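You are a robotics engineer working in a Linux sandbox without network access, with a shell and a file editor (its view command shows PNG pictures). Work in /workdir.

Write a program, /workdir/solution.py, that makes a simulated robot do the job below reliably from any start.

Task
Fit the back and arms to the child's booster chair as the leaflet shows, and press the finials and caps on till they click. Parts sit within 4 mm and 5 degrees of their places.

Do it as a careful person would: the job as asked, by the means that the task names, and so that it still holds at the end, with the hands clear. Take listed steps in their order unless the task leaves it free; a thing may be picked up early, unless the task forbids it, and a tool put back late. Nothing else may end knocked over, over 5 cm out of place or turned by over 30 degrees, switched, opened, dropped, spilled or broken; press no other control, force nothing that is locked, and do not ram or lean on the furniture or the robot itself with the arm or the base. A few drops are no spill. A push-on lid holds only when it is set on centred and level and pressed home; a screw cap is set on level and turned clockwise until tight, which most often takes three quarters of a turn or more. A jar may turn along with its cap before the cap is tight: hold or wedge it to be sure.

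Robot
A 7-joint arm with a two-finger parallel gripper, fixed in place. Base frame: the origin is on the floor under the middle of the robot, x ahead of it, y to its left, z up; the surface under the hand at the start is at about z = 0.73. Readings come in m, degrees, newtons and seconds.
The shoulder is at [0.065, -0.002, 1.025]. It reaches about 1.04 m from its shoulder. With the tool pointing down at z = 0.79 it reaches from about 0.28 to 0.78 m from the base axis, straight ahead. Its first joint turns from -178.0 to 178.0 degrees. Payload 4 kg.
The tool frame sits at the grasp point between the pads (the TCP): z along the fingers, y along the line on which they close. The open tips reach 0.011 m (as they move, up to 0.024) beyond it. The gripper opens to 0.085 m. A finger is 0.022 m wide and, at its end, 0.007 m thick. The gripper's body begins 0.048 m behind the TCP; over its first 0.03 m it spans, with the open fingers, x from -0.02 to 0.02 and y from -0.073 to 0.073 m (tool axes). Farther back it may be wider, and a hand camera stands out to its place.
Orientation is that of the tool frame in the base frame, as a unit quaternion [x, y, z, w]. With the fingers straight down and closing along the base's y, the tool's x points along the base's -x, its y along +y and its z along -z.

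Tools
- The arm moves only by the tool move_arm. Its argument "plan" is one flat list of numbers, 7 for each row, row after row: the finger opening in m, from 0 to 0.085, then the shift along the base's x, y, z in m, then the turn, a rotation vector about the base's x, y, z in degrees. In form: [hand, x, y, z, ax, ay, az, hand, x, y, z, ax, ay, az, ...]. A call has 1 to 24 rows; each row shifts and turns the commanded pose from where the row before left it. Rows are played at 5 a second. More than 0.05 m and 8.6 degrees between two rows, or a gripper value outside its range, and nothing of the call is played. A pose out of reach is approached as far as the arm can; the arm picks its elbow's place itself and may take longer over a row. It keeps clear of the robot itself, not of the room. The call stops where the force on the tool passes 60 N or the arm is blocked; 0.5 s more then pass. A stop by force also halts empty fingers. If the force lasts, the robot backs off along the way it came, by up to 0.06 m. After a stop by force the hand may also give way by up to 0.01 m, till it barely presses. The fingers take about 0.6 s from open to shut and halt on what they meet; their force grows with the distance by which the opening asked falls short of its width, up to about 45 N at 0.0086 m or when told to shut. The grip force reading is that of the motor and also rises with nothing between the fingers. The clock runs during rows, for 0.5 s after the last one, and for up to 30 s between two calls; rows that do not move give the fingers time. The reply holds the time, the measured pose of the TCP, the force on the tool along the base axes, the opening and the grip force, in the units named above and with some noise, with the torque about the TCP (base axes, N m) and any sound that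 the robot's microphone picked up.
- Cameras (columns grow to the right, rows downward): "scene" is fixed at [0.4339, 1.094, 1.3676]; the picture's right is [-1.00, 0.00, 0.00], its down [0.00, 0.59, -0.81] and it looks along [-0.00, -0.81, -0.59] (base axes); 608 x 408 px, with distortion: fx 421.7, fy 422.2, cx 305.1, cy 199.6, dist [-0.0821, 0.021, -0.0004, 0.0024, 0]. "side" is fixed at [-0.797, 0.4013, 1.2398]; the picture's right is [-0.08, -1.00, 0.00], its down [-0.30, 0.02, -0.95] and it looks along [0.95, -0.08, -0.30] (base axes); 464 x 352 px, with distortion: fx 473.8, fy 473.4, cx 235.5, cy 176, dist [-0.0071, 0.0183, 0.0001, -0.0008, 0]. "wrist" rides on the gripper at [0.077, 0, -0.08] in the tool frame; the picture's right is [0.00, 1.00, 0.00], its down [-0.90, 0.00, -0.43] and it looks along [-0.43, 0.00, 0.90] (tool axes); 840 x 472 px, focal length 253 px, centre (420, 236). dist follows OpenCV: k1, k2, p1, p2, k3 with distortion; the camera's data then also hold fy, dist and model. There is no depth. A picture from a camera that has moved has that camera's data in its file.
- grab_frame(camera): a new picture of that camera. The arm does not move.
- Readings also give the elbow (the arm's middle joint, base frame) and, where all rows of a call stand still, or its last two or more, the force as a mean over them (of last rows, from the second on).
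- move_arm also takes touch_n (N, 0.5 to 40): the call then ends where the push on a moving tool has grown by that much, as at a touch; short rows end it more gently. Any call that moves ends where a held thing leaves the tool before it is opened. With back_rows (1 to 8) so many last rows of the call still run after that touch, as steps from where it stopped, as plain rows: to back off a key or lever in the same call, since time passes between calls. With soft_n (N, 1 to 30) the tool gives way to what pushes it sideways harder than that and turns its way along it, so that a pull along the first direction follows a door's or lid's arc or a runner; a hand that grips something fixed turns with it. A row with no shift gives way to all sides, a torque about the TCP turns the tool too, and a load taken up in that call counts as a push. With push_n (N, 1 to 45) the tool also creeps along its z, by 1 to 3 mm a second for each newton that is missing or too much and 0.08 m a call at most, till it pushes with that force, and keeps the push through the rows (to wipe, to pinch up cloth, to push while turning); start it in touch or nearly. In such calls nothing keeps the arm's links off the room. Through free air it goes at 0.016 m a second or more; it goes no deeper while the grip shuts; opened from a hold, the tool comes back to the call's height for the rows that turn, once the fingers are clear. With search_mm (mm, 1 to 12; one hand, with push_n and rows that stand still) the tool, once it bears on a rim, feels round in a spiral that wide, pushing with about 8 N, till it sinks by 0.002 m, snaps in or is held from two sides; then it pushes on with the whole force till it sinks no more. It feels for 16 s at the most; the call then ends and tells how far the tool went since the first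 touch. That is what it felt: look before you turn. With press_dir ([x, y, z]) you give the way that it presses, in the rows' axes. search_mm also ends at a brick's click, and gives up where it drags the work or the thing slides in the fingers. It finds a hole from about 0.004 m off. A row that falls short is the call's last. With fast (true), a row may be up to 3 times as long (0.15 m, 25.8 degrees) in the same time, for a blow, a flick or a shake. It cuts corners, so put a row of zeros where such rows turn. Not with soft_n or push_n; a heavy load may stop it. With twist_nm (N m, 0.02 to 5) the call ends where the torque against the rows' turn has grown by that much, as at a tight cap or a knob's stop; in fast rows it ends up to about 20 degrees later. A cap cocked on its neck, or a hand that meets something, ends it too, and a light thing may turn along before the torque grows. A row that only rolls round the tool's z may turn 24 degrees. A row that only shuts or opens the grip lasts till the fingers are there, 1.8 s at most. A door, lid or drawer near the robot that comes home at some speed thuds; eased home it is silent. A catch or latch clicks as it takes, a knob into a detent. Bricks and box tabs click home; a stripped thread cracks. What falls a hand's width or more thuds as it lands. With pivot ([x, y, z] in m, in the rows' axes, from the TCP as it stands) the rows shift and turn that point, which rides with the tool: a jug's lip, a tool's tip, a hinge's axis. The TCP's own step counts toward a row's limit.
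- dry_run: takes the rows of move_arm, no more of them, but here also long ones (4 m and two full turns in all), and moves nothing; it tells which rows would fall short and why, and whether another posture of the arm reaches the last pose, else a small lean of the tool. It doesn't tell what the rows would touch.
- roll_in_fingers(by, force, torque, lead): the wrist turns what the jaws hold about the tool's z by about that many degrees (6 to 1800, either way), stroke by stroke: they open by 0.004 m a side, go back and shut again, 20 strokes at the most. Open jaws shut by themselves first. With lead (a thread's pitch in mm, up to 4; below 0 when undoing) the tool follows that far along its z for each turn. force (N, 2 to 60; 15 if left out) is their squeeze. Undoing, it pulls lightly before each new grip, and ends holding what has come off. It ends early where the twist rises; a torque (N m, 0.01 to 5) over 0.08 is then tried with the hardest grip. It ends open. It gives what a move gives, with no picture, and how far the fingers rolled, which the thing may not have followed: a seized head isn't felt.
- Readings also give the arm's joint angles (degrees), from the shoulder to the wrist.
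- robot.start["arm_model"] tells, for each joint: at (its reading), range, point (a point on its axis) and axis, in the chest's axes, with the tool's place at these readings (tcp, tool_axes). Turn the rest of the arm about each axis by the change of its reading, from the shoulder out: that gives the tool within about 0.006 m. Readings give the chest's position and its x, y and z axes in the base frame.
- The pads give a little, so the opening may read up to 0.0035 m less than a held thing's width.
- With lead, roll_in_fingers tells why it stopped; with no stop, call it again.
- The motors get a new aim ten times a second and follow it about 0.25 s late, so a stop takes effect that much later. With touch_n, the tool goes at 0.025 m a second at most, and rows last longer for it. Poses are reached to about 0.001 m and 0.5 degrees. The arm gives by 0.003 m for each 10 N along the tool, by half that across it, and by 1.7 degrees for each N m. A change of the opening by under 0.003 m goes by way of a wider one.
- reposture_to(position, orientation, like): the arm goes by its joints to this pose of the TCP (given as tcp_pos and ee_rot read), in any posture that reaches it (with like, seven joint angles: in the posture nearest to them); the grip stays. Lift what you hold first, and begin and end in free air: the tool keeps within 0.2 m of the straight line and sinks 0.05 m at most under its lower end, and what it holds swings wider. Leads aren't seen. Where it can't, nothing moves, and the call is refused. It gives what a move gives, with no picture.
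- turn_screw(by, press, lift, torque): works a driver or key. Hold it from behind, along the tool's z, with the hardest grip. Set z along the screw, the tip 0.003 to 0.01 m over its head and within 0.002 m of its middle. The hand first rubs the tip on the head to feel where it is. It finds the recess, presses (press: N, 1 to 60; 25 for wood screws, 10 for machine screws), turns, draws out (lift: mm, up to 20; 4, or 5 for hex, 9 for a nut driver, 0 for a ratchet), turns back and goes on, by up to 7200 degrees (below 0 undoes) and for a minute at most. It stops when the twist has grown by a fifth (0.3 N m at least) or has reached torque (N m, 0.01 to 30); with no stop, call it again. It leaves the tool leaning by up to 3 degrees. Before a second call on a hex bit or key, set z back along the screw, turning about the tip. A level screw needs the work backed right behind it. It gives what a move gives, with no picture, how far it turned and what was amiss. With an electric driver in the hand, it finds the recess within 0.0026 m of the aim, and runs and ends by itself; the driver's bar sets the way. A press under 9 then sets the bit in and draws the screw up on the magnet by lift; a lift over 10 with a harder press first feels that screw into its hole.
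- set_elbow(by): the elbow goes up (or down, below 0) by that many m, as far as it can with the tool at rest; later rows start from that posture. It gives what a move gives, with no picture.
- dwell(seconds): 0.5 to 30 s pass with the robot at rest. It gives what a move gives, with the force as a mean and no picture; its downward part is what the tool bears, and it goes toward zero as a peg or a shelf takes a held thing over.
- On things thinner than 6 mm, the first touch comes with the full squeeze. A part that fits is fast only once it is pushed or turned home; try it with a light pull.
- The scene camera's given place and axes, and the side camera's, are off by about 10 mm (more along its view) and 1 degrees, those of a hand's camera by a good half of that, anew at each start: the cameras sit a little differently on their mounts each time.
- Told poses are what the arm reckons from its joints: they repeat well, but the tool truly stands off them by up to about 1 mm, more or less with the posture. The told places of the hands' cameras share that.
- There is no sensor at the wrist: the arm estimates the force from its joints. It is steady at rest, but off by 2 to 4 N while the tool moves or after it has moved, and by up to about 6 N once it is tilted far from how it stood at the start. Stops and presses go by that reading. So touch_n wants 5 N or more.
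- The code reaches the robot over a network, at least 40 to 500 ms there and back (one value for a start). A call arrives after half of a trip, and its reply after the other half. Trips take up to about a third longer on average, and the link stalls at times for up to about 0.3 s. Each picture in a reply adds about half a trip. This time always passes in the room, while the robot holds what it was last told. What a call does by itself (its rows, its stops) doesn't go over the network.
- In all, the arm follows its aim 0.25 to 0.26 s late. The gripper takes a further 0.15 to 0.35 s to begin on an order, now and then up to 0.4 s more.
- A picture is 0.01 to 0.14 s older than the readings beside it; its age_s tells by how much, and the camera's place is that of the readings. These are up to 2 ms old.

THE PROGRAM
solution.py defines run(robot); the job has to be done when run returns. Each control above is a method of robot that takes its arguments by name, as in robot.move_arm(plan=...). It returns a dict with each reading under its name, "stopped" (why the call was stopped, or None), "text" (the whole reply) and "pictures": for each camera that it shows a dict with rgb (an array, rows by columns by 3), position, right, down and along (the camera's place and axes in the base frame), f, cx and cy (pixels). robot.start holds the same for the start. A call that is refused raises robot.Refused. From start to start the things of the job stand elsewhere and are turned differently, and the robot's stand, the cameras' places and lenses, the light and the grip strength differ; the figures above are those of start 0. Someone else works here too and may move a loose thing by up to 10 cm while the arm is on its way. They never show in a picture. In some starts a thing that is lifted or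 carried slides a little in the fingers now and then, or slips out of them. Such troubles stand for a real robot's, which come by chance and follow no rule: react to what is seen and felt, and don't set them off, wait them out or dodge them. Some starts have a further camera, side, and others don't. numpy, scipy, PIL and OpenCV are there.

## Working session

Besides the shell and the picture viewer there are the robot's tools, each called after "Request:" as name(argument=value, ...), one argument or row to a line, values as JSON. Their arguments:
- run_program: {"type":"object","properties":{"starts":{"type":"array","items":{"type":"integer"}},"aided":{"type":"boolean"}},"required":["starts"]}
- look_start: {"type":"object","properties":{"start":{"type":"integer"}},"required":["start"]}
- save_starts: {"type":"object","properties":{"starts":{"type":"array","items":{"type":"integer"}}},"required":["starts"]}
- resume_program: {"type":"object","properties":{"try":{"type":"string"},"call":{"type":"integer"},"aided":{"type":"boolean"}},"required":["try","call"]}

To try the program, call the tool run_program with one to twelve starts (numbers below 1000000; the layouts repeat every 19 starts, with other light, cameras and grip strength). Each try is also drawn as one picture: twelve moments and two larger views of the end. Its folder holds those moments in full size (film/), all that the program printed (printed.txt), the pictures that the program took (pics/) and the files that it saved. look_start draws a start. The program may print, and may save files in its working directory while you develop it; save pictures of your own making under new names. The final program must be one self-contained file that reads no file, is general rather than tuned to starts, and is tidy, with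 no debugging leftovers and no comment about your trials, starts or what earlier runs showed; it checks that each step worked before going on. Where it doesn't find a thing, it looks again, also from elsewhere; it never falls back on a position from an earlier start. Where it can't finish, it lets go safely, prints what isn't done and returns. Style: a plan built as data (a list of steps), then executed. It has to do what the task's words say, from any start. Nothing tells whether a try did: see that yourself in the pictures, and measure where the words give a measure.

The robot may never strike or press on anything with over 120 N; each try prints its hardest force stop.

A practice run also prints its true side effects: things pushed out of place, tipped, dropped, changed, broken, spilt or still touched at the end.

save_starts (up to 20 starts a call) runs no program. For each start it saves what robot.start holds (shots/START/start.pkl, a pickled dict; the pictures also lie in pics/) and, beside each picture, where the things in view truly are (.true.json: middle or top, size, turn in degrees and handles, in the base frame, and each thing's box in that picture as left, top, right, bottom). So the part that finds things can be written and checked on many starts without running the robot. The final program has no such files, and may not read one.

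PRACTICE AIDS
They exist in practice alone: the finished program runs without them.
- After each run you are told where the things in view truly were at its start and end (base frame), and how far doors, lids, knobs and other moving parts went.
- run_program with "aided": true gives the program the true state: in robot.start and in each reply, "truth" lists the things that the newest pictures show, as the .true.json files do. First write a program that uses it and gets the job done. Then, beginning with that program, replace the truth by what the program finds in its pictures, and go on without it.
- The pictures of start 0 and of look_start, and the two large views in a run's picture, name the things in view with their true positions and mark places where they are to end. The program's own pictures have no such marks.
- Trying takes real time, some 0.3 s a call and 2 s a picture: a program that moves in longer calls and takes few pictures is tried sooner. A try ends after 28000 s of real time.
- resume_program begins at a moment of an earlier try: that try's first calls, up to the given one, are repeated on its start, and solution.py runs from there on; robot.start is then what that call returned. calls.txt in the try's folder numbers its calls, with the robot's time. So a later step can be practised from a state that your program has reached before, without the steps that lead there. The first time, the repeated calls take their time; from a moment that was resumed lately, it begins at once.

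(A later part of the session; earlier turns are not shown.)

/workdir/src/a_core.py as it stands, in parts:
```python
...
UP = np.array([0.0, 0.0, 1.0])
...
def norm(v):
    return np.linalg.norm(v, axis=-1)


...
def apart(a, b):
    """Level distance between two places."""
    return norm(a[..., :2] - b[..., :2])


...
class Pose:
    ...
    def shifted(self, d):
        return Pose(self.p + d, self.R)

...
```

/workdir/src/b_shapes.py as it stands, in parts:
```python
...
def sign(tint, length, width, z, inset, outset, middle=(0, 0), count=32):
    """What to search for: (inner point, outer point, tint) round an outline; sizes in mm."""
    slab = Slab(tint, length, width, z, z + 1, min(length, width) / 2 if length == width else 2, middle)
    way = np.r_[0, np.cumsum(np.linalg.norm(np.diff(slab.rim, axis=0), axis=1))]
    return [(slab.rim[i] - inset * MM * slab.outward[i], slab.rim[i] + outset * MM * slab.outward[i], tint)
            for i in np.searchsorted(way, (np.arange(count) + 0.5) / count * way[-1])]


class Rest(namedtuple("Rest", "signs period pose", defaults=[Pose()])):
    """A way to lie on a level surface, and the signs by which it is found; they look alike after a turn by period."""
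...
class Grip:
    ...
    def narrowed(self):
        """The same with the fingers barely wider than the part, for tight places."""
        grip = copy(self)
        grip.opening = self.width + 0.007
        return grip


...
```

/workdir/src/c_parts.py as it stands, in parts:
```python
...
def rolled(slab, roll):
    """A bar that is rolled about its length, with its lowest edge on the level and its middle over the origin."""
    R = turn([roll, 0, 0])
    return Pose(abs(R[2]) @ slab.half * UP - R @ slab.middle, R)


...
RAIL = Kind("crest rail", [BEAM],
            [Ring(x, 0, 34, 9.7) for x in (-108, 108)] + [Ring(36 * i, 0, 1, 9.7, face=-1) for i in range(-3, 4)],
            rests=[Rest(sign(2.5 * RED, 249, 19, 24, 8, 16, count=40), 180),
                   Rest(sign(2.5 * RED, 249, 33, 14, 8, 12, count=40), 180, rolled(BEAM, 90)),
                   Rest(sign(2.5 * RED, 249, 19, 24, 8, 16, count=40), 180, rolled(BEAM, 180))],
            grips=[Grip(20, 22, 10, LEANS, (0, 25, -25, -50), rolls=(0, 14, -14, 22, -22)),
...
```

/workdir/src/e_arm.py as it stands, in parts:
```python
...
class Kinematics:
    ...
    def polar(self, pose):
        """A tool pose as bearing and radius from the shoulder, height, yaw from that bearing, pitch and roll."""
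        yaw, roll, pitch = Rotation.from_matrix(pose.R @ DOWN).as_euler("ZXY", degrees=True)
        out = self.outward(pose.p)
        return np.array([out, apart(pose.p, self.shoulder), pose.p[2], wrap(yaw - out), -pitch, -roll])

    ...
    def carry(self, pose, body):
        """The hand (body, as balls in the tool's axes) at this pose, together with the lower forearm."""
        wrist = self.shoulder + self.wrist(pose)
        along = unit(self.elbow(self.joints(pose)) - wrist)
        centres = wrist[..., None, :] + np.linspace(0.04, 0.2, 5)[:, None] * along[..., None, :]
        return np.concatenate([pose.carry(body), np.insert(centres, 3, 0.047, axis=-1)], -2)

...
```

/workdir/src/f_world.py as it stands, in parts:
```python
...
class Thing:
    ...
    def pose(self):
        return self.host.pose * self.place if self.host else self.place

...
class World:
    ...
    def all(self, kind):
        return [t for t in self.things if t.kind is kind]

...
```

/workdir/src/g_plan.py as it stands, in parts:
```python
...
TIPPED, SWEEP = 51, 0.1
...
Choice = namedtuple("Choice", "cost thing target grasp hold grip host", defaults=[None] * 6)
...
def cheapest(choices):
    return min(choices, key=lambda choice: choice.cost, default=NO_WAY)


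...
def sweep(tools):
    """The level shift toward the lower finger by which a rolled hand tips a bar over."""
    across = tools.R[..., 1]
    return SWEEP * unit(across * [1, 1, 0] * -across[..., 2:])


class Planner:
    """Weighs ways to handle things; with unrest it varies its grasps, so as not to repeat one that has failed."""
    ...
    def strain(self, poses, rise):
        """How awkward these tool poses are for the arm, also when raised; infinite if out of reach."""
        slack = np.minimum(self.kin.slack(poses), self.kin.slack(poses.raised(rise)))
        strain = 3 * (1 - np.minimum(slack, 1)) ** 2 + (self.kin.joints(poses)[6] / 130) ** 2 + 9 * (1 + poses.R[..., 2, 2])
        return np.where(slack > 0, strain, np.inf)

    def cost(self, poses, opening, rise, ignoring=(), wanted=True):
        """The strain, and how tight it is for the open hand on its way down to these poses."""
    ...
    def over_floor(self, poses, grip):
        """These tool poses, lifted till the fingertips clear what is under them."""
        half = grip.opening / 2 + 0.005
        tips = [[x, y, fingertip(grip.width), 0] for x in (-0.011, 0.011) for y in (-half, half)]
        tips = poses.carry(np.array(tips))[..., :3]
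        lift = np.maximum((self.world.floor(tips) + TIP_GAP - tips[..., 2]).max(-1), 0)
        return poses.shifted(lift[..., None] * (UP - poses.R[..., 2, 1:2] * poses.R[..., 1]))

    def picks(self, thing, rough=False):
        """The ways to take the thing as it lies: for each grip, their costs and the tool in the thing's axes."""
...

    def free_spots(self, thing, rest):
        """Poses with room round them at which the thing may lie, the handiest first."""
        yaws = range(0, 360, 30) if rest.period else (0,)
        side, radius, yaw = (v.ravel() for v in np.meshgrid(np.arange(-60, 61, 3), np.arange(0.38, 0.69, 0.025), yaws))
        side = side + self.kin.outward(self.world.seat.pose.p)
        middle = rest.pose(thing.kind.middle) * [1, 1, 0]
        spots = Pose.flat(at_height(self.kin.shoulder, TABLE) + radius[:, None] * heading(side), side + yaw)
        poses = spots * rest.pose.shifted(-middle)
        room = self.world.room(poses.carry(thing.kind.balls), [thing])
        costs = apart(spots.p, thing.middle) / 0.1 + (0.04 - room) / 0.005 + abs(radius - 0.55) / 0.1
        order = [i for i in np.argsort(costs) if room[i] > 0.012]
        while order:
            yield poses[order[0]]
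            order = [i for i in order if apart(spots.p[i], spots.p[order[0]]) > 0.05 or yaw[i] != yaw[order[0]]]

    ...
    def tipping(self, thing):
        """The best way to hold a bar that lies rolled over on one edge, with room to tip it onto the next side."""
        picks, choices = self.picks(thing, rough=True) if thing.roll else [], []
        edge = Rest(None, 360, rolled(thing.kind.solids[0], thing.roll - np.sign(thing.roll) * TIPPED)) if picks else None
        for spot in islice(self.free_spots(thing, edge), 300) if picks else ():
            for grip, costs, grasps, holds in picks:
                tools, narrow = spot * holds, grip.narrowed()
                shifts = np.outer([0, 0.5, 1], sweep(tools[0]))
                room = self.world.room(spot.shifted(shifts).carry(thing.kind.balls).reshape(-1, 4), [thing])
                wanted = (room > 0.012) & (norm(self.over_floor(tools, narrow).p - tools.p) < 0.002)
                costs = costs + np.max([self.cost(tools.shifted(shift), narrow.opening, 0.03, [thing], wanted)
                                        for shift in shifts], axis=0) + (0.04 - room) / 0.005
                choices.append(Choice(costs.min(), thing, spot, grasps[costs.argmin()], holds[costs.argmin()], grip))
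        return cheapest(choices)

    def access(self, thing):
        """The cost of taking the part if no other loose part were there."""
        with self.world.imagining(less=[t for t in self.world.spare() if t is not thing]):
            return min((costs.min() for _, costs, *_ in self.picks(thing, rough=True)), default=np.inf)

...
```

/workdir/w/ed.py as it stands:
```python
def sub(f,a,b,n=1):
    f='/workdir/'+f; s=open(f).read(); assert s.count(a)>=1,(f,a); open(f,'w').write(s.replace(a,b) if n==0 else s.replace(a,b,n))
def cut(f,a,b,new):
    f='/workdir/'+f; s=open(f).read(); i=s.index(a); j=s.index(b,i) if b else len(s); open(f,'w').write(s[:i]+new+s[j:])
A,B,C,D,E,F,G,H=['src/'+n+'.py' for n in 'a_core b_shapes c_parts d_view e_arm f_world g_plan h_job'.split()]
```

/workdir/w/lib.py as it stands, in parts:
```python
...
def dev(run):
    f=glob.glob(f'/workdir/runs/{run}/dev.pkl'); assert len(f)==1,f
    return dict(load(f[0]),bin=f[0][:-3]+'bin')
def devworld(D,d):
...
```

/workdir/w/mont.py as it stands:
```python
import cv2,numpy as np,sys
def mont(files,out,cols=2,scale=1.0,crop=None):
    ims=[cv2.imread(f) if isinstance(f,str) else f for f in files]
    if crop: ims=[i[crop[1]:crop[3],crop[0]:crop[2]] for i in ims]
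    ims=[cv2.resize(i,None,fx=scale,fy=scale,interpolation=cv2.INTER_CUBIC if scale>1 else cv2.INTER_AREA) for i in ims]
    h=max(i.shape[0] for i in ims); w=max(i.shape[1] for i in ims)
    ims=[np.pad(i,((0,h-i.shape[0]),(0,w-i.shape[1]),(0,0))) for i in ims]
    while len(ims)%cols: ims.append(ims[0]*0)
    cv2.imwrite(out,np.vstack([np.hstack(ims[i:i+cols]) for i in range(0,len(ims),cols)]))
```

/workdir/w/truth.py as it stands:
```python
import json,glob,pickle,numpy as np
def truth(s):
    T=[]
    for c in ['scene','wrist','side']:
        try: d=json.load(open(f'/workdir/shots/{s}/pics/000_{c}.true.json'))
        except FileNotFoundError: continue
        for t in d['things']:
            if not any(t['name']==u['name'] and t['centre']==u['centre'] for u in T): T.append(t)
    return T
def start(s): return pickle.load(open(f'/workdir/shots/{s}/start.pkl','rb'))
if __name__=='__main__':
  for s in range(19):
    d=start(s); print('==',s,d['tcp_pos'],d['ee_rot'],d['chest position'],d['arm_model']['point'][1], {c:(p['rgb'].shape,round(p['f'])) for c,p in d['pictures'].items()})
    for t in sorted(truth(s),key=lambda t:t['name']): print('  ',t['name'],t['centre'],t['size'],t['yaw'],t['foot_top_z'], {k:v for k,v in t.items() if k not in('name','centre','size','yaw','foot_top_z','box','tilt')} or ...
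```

```bash
cd /workdir/w; grep -n "==\|!!" ../runs/063_start277/dev.txt | awk -F'] ' '{print $1"] "$2}' | cut -c1-120 | grep -n -i "rail\|!!\|drop" | sed -n 1,45p; grep -i "drop" ../runs/063_start277/dev.txt | cut -c1-160|head; grep -n "RAIL = " -A22 ../src/c_parts.py; grep -n "def bar_grips" -A30 ../src/c_parts.py
```

```text
21:129:[ 61 111.7] !!  set_down forced drop
22:130:[ 61 111.7] !!  fit forced drop
47:268:[140 284.9] !!  take the armrest has moved along its length
48:269:[140 284.9] !!  fit the armrest has moved along its length
66:440:[233 467.1] !!  take forced drop
67:441:[233 467.1] !!  fit forced drop
102:685:[361 692.9] !!  set_down forced drop
103:686:[361 692.9] !!  fit forced drop
127:828:[446 880.6] == fit (state 118) crest rail 
128:829:[446 880.6] == take (state 119) cost 4.3 crest rail 0 None
129:840:[453 893.3] == set_down (state 120) cost 4.3 crest rail 0 seat
130:843:[454 899.6] !!  set_down forced drop
131:844:[454 899.6] !!  fit forced drop
134:862:[466 914.1] == look_closely (state 123) crest rail
136:889:[489 992.9] == fit (state 125) crest rail 
137:890:[489 992.9] == tip (state 126) crest rail
138:891:[489 992.9] == rearrange (state 127) crest rail 
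139:892:[489 992.9] == take (state 128) cost 42.6 crest rail 2 None
140:903:[496 1008.1] == set_down (state 129) cost 42.6 crest rail 2 None
142:911:[502 1024.9] == tip (state 131) crest rail
143:912:[502 1024.9] == rearrange (state 132) crest rail 
144:913:[502 1024.9] == take (state 133) cost 41.1 crest rail 2 None
145:925:[510 1039.5] == set_down (state 134) cost 41.1 crest rail 2 None
147:931:[514 1047.4] == tip (state 136) crest rail
148:932:[514 1047.4] == rearrange (state 137) crest rail 
149:933:[514 1047.4] == take (state 138) cost 40.5 crest rail 2 None
150:944:[521 1060.5] == set_down (state 139) cost 40.5 crest rail 2 None
152:950:[525 1066.2] == tip (state 141) crest rail
153:951:[525 1066.2] == rearrange (state 142) crest rail 
154:952:[525 1066.2] == take (state 143) cost 40.6 crest rail 2 None
155:963:[532 1078.4] == set_down (state 144) cost 40.6 crest rail 2 None
157:969:[536 1084.5] == tip (state 146) crest rail
158:970:[536 1084.5] == rearrange (state 147) crest rail 
159:971:[536 1084.5] == take (state 148) cost 40.8 crest rail 2 None
160:982:[543 1096.9] == set_down (state 149) cost 40.8 crest rail 2 None
162:988:[547 1102.8] == tip (state 151) crest rail
163:989:[547 1102.8] == rearrange (state 152) crest rail 
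164:990:[547 1102.8] == take (state 153) cost 40.5 crest rail 2 None
165:1001:[554 1115.4] == set_down (state 154) cost 40.5 crest rail 2 None
167:1007:[558 1121.7] !!  fit there is no way to bring the crest rail to its place
170:1023:[570 1138.7] == fit (state 158) crest rail 
171:1024:[570 1138.7] == tip (state 159) crest rail
172:1025:[570 1138.7] == rearrange (state 160) crest rail 
173:1026:[570 1138.7] == take (state 161) cost 40.0 crest rail 2 None
174:1037:[577 1154.9] == set_down (state 162) cost 40.0 crest rail 2 None
[ 60 107.8]    FORCED DROP
[ 61 111.7] !!  set_down forced drop
[ 61 111.7] !!  fit forced drop
[232 465.7]    FORCED DROP
[233 467.1] !!  take forced drop
[233 467.1] !!  fit forced drop
[360 689.4]    FORCED DROP
[361 692.9] !!  set_down forced drop
[361 692.9] !!  fit forced drop
[453 893.3]    FORCED DROP
71:RAIL = Kind("crest rail", [BEAM],
72-            [Ring(x, 0, 34, 9.7) for x in (-108, 108)] + [Ring(36 * i, 0, 1, 9.7, face=-1) for i in range(-3, 4)],
73-            rests=[Rest(sign(2.5 * RED, 249, 19, 24, 8, 16, count=40), 180),
74-                   Rest(sign(2.5 * RED, 249, 33, 14, 8, 12, count=40), 180, rolled(BEAM, 90)),
75-                   Rest(sign(2.5 * RED, 249, 19, 24, 8, 16, count=40), 180, rolled(BEAM, 180))],
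76-            grips=[Grip(20, 22, 10, LEANS, (0, 25, -25, -50), rolls=(0, 14, -14, 22, -22)),
77-                   Grip(20, 22, 10, LEANS, (-70, -100), rough=True), fallen_grip(BEAM, 90, 6), fallen_grip(BEAM, 180, 14),
78-                   fallen_grip(BEAM, 90, 15, (0, 50, -50, 100, -100), (0, 12, -12, 20, -20))],
79-            hooks=hooks(FALLEN_BEAM, 14, (90, 270)) + hooks(FALLEN_BEAM, 14, (0, 180), 0.0),
80-            spins=(0, 180), stages=(62, 50, 34, 16), slides=(6, 12))
81-PLANK, CUSHION = Slab(LIGHT, 258.4, 228.3, -46, -1, 16), Slab(PALE, 174.3, 168.3, 0, 10, 5, (0, -18.1), solid=True)
82-SEAT = Kind("seat", [PLANK, CUSHION],
83-            [Ring(36 * i, 92, 0, 15 if abs(i) == 3 else 12) for i in range(-3, 4)]
84-            + [Ring(x, -58, 0, 15) for x in (-108, 108)],
85-            rests=[Rest(sign(2.5 * PALE, 172, 171, 8, 12, 12), 90)],
86-            hooks=hooks(CUSHION, 8.5, range(0, 360, 90), sink=6) + hooks(PLANK, 32, range(0, 360, 90), risk=4))
87-
88-# The parts in the leaflet's order, each with its place in the seat's axes.
89-CHAIR = [(kind, Pose.flat(np.array([x, y, z]) * MM, yaw)) for kind, row, y, z, yaw in [
90-    (BACK_POST, (-108, 108), 92, 0, 0), (ARM_POST, (-108, 108), -58, 0, 0), (ARMREST, (-108, 108), 9.5, 75, 90),
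91-    (SPINDLE, (0, -36, 36, -72, 72), 92, 0, 0), (RAIL, (0,), 92, 151, 0),
92-    (FINIAL, (-108, 108), 92, 185, 0), (CAP, (-108, 108), -58, 87, 0)] for x in row]
93-HANDLE = Grip(30, 6, 4, LEANS, (-10, -30), (0, 180))
```

```bash
cd /workdir/w; sed -n 862,912p ../runs/063_start277/dev.txt | cut -c1-170; cat > t15.py <<'E'
from lib import *
D=dev('063_start277'); W=devworld(D,D['states'][131]); K=W.kin; P=Planner(W,K); t=W.all(RAIL)[0]
print(t.roll, t.middle, t.pose.R.round(2), W.seat.pose.p, W.rack.pose.p, K.shoulder, K.walls)
for g,c,*_ in P.picks(t,rough=True): print(RAIL.grips.index(g) if g in RAIL.grips else 'n', c.min(), len(c))
edge = Rest(None, 360, rolled(t.kind.solids[0], t.roll - np.sign(t.roll) * TIPPED))
S=list(islice(P.free_spots(t,edge),300)); print(len(S))
print(P.tipping(t).cost)
G=W.ground; im=G.chart
import cv2
m=np.minimum(G.edge,G.clutter); img=np.dstack([np.uint8((m>0)*120)]*3)
def px(p): 
    d=norm(im.xy-p[:2]); y,x=np.unravel_index(d.argmin(),d.shape); return int(x),int(y)
for th in W.things:
    for b in th.balls: cv2.circle(img,px(b),max(1,int(b[3]/0.004)),(0,0,255) if th is t else (0,200,200),-1)
for s in S: cv2.circle(img,px(s(RAIL.middle)),1,(255,100,0),-1)
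cv2.circle(img,px(K.shoulder),4,(0,255,0),-1)
cv2.imwrite('a.png',cv2.resize(img,None,fx=2,fy=2)[::-1])
E
python t15.py; grep -n "def fallen_grip" -A14 ../src/c_parts.py
```

```text
[466 914.1] == look_closely (state 123) crest rail
[467 947.0]   move 11  [0.5247 0.9524] [55 24  0  0] F [2.2, -1.1, 1.8] T [0.29, 0.18, 0.12] gap 0.0 elb -80
[468 947.0] PIC 159 wrist
[469 949.0]   set_ 0 {'by': 0.15} [0.5249 0.9526] [56 23  0  0] F [2.3, 0.5, 1.5] T [-0.13, 0.31, 0.03] gap 0.0 elb -65 out of reach, approached as far as the arm can: ro
[470 951.6]   move 9  [0.6783 0.9126] [53 57  3  1] F [0.7, -0.4, 1.0] T [0.1, 0.03, 0.09] gap 0.0 elb -54
[471 953.0]   move 4  [0.7086 0.7902] [52 88  0  0] F [0.5, -1.2, 2.7] T [0.25, -0.13, 0.07] gap 0.0 elb -44
[472 953.0] PIC 160 wrist
[473 957.1]   move 16  [0.7045 0.7867] [ 52 -33   0   0] F [1.8, 0.0, 0.6] T [0.04, 0.2, -0.1] gap 0.0 elb -22
[474 957.1] PIC 161 wrist
[475 959.5]   move 8  [0.709 0.788] [ 46 -87   0   0] F [1.3, -1.0, 1.7] T [0.22, 0.08, 0.0] gap 0.0 elb -9
[476 959.5] PIC 162 wrist
[477 962.7]   move 8  [0.5263 0.8291] [ 40 -51   0   0] F [2.8, -0.3, 1.3] T [0.09, 0.22, -0.08] gap 0.0 elb -41
[478 962.7] PIC 163 wrist
[478 962.7]     find_fallen crest rail [0.484 0.486 0.755] lean 91 None TRUE e1 t90
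[478 962.7] == look_closely (state 124) finial
[479 981.4]   move 17  [0.6763 0.8155] [  83 -126    0    0] F [2.0, -0.7, 3.0] T [0.19, 0.17, 0.1] gap 0.0 elb -14
[480 981.4] PIC 164 wrist
[481 985.9]   move 18  [0.6892 0.8002] [81 18  0  0] F [0.8, -0.8, 1.6] T [0.09, 0.1, 0.02] gap 0.0 elb -58
[482 986.8]   move 1  [0.6898 0.7995] [81 26  0  0] F [1.3, 0.2, 0.2] T [-0.01, -0.11, 0.03] gap 0.0 elb -59
[483 986.8] PIC 165 wrist
[484 988.8]   move 5  [0.8061 0.8524] [83 -6 20  0] F [1.7, -2.6, 2.0] T [0.44, 0.21, 0.07] gap 0.0 elb -42
[485 988.8] PIC 166 wrist
[486 990.4]   move 4  [0.7936 0.7979] [73  4 20  0] F [1.6, -1.8, 2.9] T [0.17, 0.14, 0.19] gap 0.0 elb -56
[487 990.4] PIC 167 wrist
[488 992.9]   move 8  [0.7169 0.7997] [ 76 -59   0   0] F [0.4, -0.3, 2.4] T [0.06, 0.01, 0.12] gap 0.0 elb -23
[489 992.9] PIC 168 wrist
[489 992.9]     find_fallen finial [0.241 0.782 0.742] lean 90 None TRUE e2 t145
[489 992.9] == fit (state 125) crest rail 
[489 992.9] == tip (state 126) crest rail
[489 992.9] == rearrange (state 127) crest rail 
[489 992.9] == take (state 128) cost 42.6 crest rail 2 None
[490 1001.6]   move 16  [0.6391 0.8209] [ 44 -94  -4   1] F [2.0, 1.1, 0.7] T [-0.13, 0.23, 0.15] gap 47.6 elb -40
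[491 1001.6] PIC 169 wrist
[491 1001.6]     fit crest rail 1 sup 0.86 ends 0.72 n 155 [-1.1 -0.1 -0.1  0.  -0.   0. ] lean 91.0
[492 1002.6]   move 1  [0.639  0.8165] [ 44 -94  -4   1] F [1.0, 1.2, 2.5] T [-0.13, -0.13, 0.14] gap 47.6 elb -39
[493 1004.6]   move 7 {'touch_n': 9.0} [0.6393 0.786 ] [ 44 -94  -4   1] F [1.9, -0.9, 3.2] T [0.2, 0.27, 0.06] gap 47.6 elb -40
[494 1004.6] PIC 170 wrist
[494 1004.6]     fit crest rail 1 sup 0.90 ends 0.60 n 131 [-0.   0.   0.3  0.  -0.1  0. ] lean 91.0
[494 1004.6]     fit crest rail 1 sup 0.90 ends 0.60 n 131 [-0.  0.  0.  0. -0.  0.] lean 91.0
[495 1006.9]   move 1  [0.6396 0.7869] [ 44 -94  -4   1] F [1.7, -0.7, 4.2] T [0.21, 0.18, 0.01] gap 34.1 elb -39
[496 1008.1]   move 3  [0.6387 0.8262] [ 44 -93  -3   1] F [1.9, -0.9, -0.5] T [0.1, 0.1, 0.05] gap 34.1 elb -38
[496 1008.1] == set_down (state 129) cost 42.6 crest rail 2 None
[497 1014.3]   move 24  [0.6217 1.0129] [76  0 -7 -6] F [1.0, -0.2, -0.3] T [0.22, -0.1, 0.07] gap 34.1 elb -31
[498 1015.3]   move 1  [0.6184 1.0089] [77  6 -7 -6] F [1.3, -0.1, 0.4] T [0.19, 0.12, 0.07] gap 34.1 elb -33
[499 1019.9]   move 19  [0.6581 0.795 ] [ 94  85 -10   0] F [0.7, -0.6, 0.7] T [0.16, 0.16, -0.08] gap 34.1 elb -86
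[500 1022.3]   move 9 {'touch_n': 8.0} [0.6583 0.7659] [ 94  85 -10   0] F [1.4, -2.1, 8.2] T [0.19, 0.15, -0.04] gap 34.1 elb -88
[500 1022.3] == let_go (state 130)  None
[501 1023.9]   move 1  [0.6583 0.766 ] [ 94  85 -10   0] F [0.8, -0.8, 3.5] T [0.22, 0.08, -0.02] gap 52.4 elb -86
[502 1024.9]   move 2  [0.658  0.7932] [ 94  85 -10   0] F [0.1, 0.3, 2.4] T [0.06, 0.0, -0.19] gap 52.4 elb -86
[502 1024.9] == tip (state 131) crest rail
[502 1024.9] == rearrange (state 132) crest rail 
90 [0.07109294 0.65500775 0.7395    ] [[ 1.    0.   -0.02]
 [-0.02  0.   -1.  ]
 [ 0.    1.    0.  ]] [0.30808449 0.46724511 0.776     ] [0.49950586 0.30744689 0.755     ] [0.0601 0.0001 1.025 ] [[ 0.70760445 -0.70660877  0.29779542]]
2 1.4840924178851063 60
4 2.2892899408284046 176
64
inf
21:def fallen_grip(slab, roll, depth, places=(0, 25, -25, 55, -55), rolls=(0,)):
22-    """A grip for a bar that lies rolled over; the fingertips go depth (mm) below its top."""
23-    pose = rolled(slab, roll)
24-    _, width, height = 2 * abs(pose.R) @ slab.half / MM
25-    return Grip(width, height - 1, depth - 1, LEANS, places, (0, 180), rolls, rough=True, fallen=pose)
26-
27-
28-def peg(name, profile, grip, waists, rims=(), above=0, slides=(9, 15)):
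29-    """It is fitted with the grip (width, height, bite); one that has fallen is taken across a waist (width, height)."""
30-    shape = Lathe(WHITE, profile)
31-    width, middle = 2 * shape.r.max() / MM, shape.balls[:, 2].mean() / MM
32-    signs = sign(1.2 * PALE + 2 * LIGHT, np.ptp(shape.z) / MM, width, width / 2, width / 2 - 1, 6, count=28)
33-    grips = [Grip(*grip, LEANS + (-30, -45, -60), above=above)]
34-    grips += [Grip(across, z, 8, ACROSS, rough=True, risk=((z - middle) / 40) ** 2) for across, z in waists]
35-    ends = hooks(Slab(None, np.ptp(shape.z) / MM, width, 0, width, 1), width - 2, (0, 180), 0.0)
```

View /workdir/w/a.png

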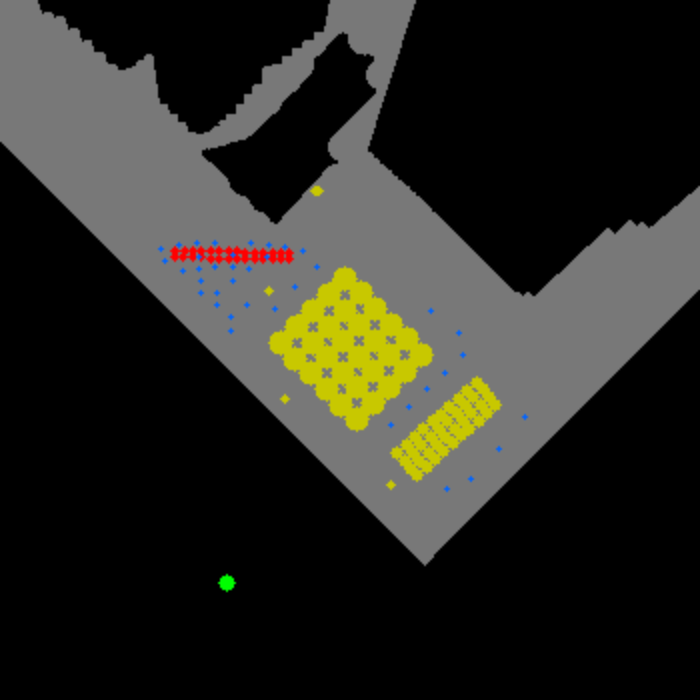

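```bash
cd /workdir/w; cat > t15.py <<'E'
from lib import *
D=dev('063_start277'); W=devworld(D,D['states'][131]); K=W.kin; P=Planner(W,K); t=thing=W.all(RAIL)[0]
edge = Rest(None, 360, rolled(t.kind.solids[0], t.roll - np.sign(t.roll) * TIPPED))
S=list(islice(P.free_spots(t,edge),300)); picks=P.picks(t,rough=True)
for spot in S:
    out=[]
    for grip, costs, grasps, holds in picks:
        tools, narrow = spot * holds, grip.narrowed()
        shifts = np.outer([0, 0.5, 1], sweep(tools[0]))
        room = W.room(spot.shifted(shifts).carry(thing.kind.balls).reshape(-1, 4), [thing])
        fl=(norm(P.over_floor(tools, narrow).p - tools.p) < 0.002)
        st=np.max([P.strain(tools.shifted(s),0.03) for s in shifts],0)
        c=np.max([P.cost(tools.shifted(shift), narrow.opening, 0.03, [thing], fl) for shift in shifts], axis=0)
        out.append((round(float(room)*1000),int(fl.sum()),int(np.isfinite(st).sum()),int((np.isfinite(st)&fl).sum()),round(c.min(),1)))
    if out[0][0]>0: print(spot(RAIL.middle)[:2].round(2),round(float(spot.yaw)),out)
E
python t15.py
```

```text
[0.   0.65] -55 [(8, 60, 0, 0, np.float64(inf)), (8, 90, 0, 0, np.float64(inf))]
[-0.07  0.64] -49 [(39, 60, 0, 0, np.float64(inf)), (39, 90, 0, 0, np.float64(inf))]
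[0.04 0.68] 152 [(9, 60, 9, 9, np.float64(6.5)), (9, 90, 22, 11, np.float64(5.3))]
[-0.03  0.62] -22 [(15, 60, 0, 0, np.float64(inf)), (15, 90, 0, 0, np.float64(inf))]
[0.47 0.54] -37 [(15, 60, 0, 0, np.float64(inf)), (15, 90, 0, 0, np.float64(inf))]
[0.52 0.5 ] -43 [(18, 60, 0, 0, np.float64(inf)), (18, 90, 0, 0, np.float64(inf))]
```

```bash
cd /workdir/w; cp -r ../src src_old15; python - <<'E'
from ed import *
sub(G,'''    def free_spots(self, thing, rest):
        """Poses with room round them at which the thing may lie, the handiest first."""''','''    def free_spots(self, thing, rest, shift=0 * UP):
        """Poses at which the thing may lie, with room round them and for this shift, the handiest first."""''')
sub(G,'''        room = self.world.room(poses.carry(thing.kind.balls), [thing])
        costs = apart(spots.p''','''        moved = [spots * rest.pose.shifted(share * shift - middle) for share in ((0, 0.5, 1) if shift.any() else (0,))]
        room = np.min([self.world.room(at.carry(thing.kind.balls), [thing]) for at in moved], axis=0)
        costs = apart(spots.p''')
cut(G,'''        picks, choices = self.picks(thing, rough=True) if thing.roll else [], []''','''    def access(''','''        choices = []
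        for grip, costs, grasps, holds in self.picks(thing, rough=True) if thing.roll else ():
            edge = Rest(None, 360, rolled(thing.kind.solids[0], thing.roll - np.sign(thing.roll) * TIPPED))
            for spot in islice(self.free_spots(thing, edge, 0.6 * sweep(edge.pose * holds[0])), 300):
                tools, narrow = spot * holds, grip.narrowed()
                shifts = np.outer([0, 0.5, 1], sweep(tools[0]))
                room = self.world.room(spot.shifted(shifts).carry(thing.kind.balls).reshape(-1, 4), [thing])
                wanted = norm(self.over_floor(tools, narrow).p - tools.p) < 0.002
                total = costs + np.max([self.cost(tools.shifted(shift), narrow.opening, 0.03, [thing], wanted)
                                        for shift in shifts], axis=0) + (0.04 - room) / 0.005
                choices.append(Choice(total.min(), thing, spot, grasps[total.argmin()], holds[total.argmin()], grip))
        return cheapest(choices)

''')
E
grep -n "def tipping" -A20 ../src/g_plan.py; cat > t15.py <<'E'
from lib import *
import time
for run,st in (('063_start277',131),('063_start277',126),('061_start264',4)):
    D=dev(run); W=devworld(D,D['states'][st]); K=W.kin; P=Planner(W,K); t=thing=W.all(RAIL)[0]
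    t0=time.time(); c=P.tipping(t); print(c.cost, time.time()-t0)
    if c.cost<np.inf:
        tool=c.target*c.hold; print(c.target(RAIL.middle), c.target.yaw, sweep(tool), K.polar(tool).round(2), W.room(c.target.shifted(np.outer([0,.5,1],sweep(tool))).carry(RAIL.balls),[t]))
E
python t15.py
```

```text
152:    def tipping(self, thing):
153-        """The best way to hold a bar that lies rolled over on one edge, with room to tip it onto the next side."""
154-        choices = []
155-        for grip, costs, grasps, holds in self.picks(thing, rough=True) if thing.roll else ():
156-            edge = Rest(None, 360, rolled(thing.kind.solids[0], thing.roll - np.sign(thing.roll) * TIPPED))
157-            for spot in islice(self.free_spots(thing, edge, 0.6 * sweep(edge.pose * holds[0])), 300):
158-                tools, narrow = spot * holds, grip.narrowed()
159-                shifts = np.outer([0, 0.5, 1], sweep(tools[0]))
160-                room = self.world.room(spot.shifted(shifts).carry(thing.kind.balls).reshape(-1, 4), [thing])
161-                wanted = norm(self.over_floor(tools, narrow).p - tools.p) < 0.002
162-                total = costs + np.max([self.cost(tools.shifted(shift), narrow.opening, 0.03, [thing], wanted)
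163-                                        for shift in shifts], axis=0) + (0.04 - room) / 0.005
164-                choices.append(Choice(total.min(), thing, spot, grasps[total.argmin()], holds[total.argmin()], grip))
165-        return cheapest(choices)
166-
167-    def access(self, thing):
168-        """The cost of taking the part if no other loose part were there."""
169-        with self.world.imagining(less=[t for t in self.world.spare() if t is not thing]):
170-            return min((costs.min() for _, costs, *_ in self.picks(thing, rough=True)), default=np.inf)
171-
172-    def blocker(self, thing):
14.748889174768731 2.2921016216278076
[0.00038065 0.67747257 0.74852945] 125.03835356024558 [-0.08187679 -0.05741246 -0.        ] [96.55  0.67  0.77 28.49 -0.   51.  ] [ 0.04        0.04       -0.00065819]
18.991228862195676 1.4293851852416992
[0.03591344 0.67966972 0.74852945] 92.03835356024557 [-0.09993672 -0.00355685 -0.        ] [ 93.89   0.62   0.76 178.14 -10.   -51.  ] [ 0.01521681  0.03064845 -0.00592029]
12.152560788020395 2.850383996963501
[0.49539721 0.52243061 0.74852945] 80.18655111304318 [-0.09853679  0.01704408 -0.        ] [51.69  0.67  0.77 28.49 -0.   51.  ] [0.04      0.04      0.0169481]
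```

```bash
cd /workdir; cat src/*.py > solution.py; awk 'length>124' solution.py; python -m pyflakes solution.py 2>/dev/null; python -c "import solution" && cp solution.py w/final_v3.py; wc -l solution.py
```

```text
2307 solution.py
```

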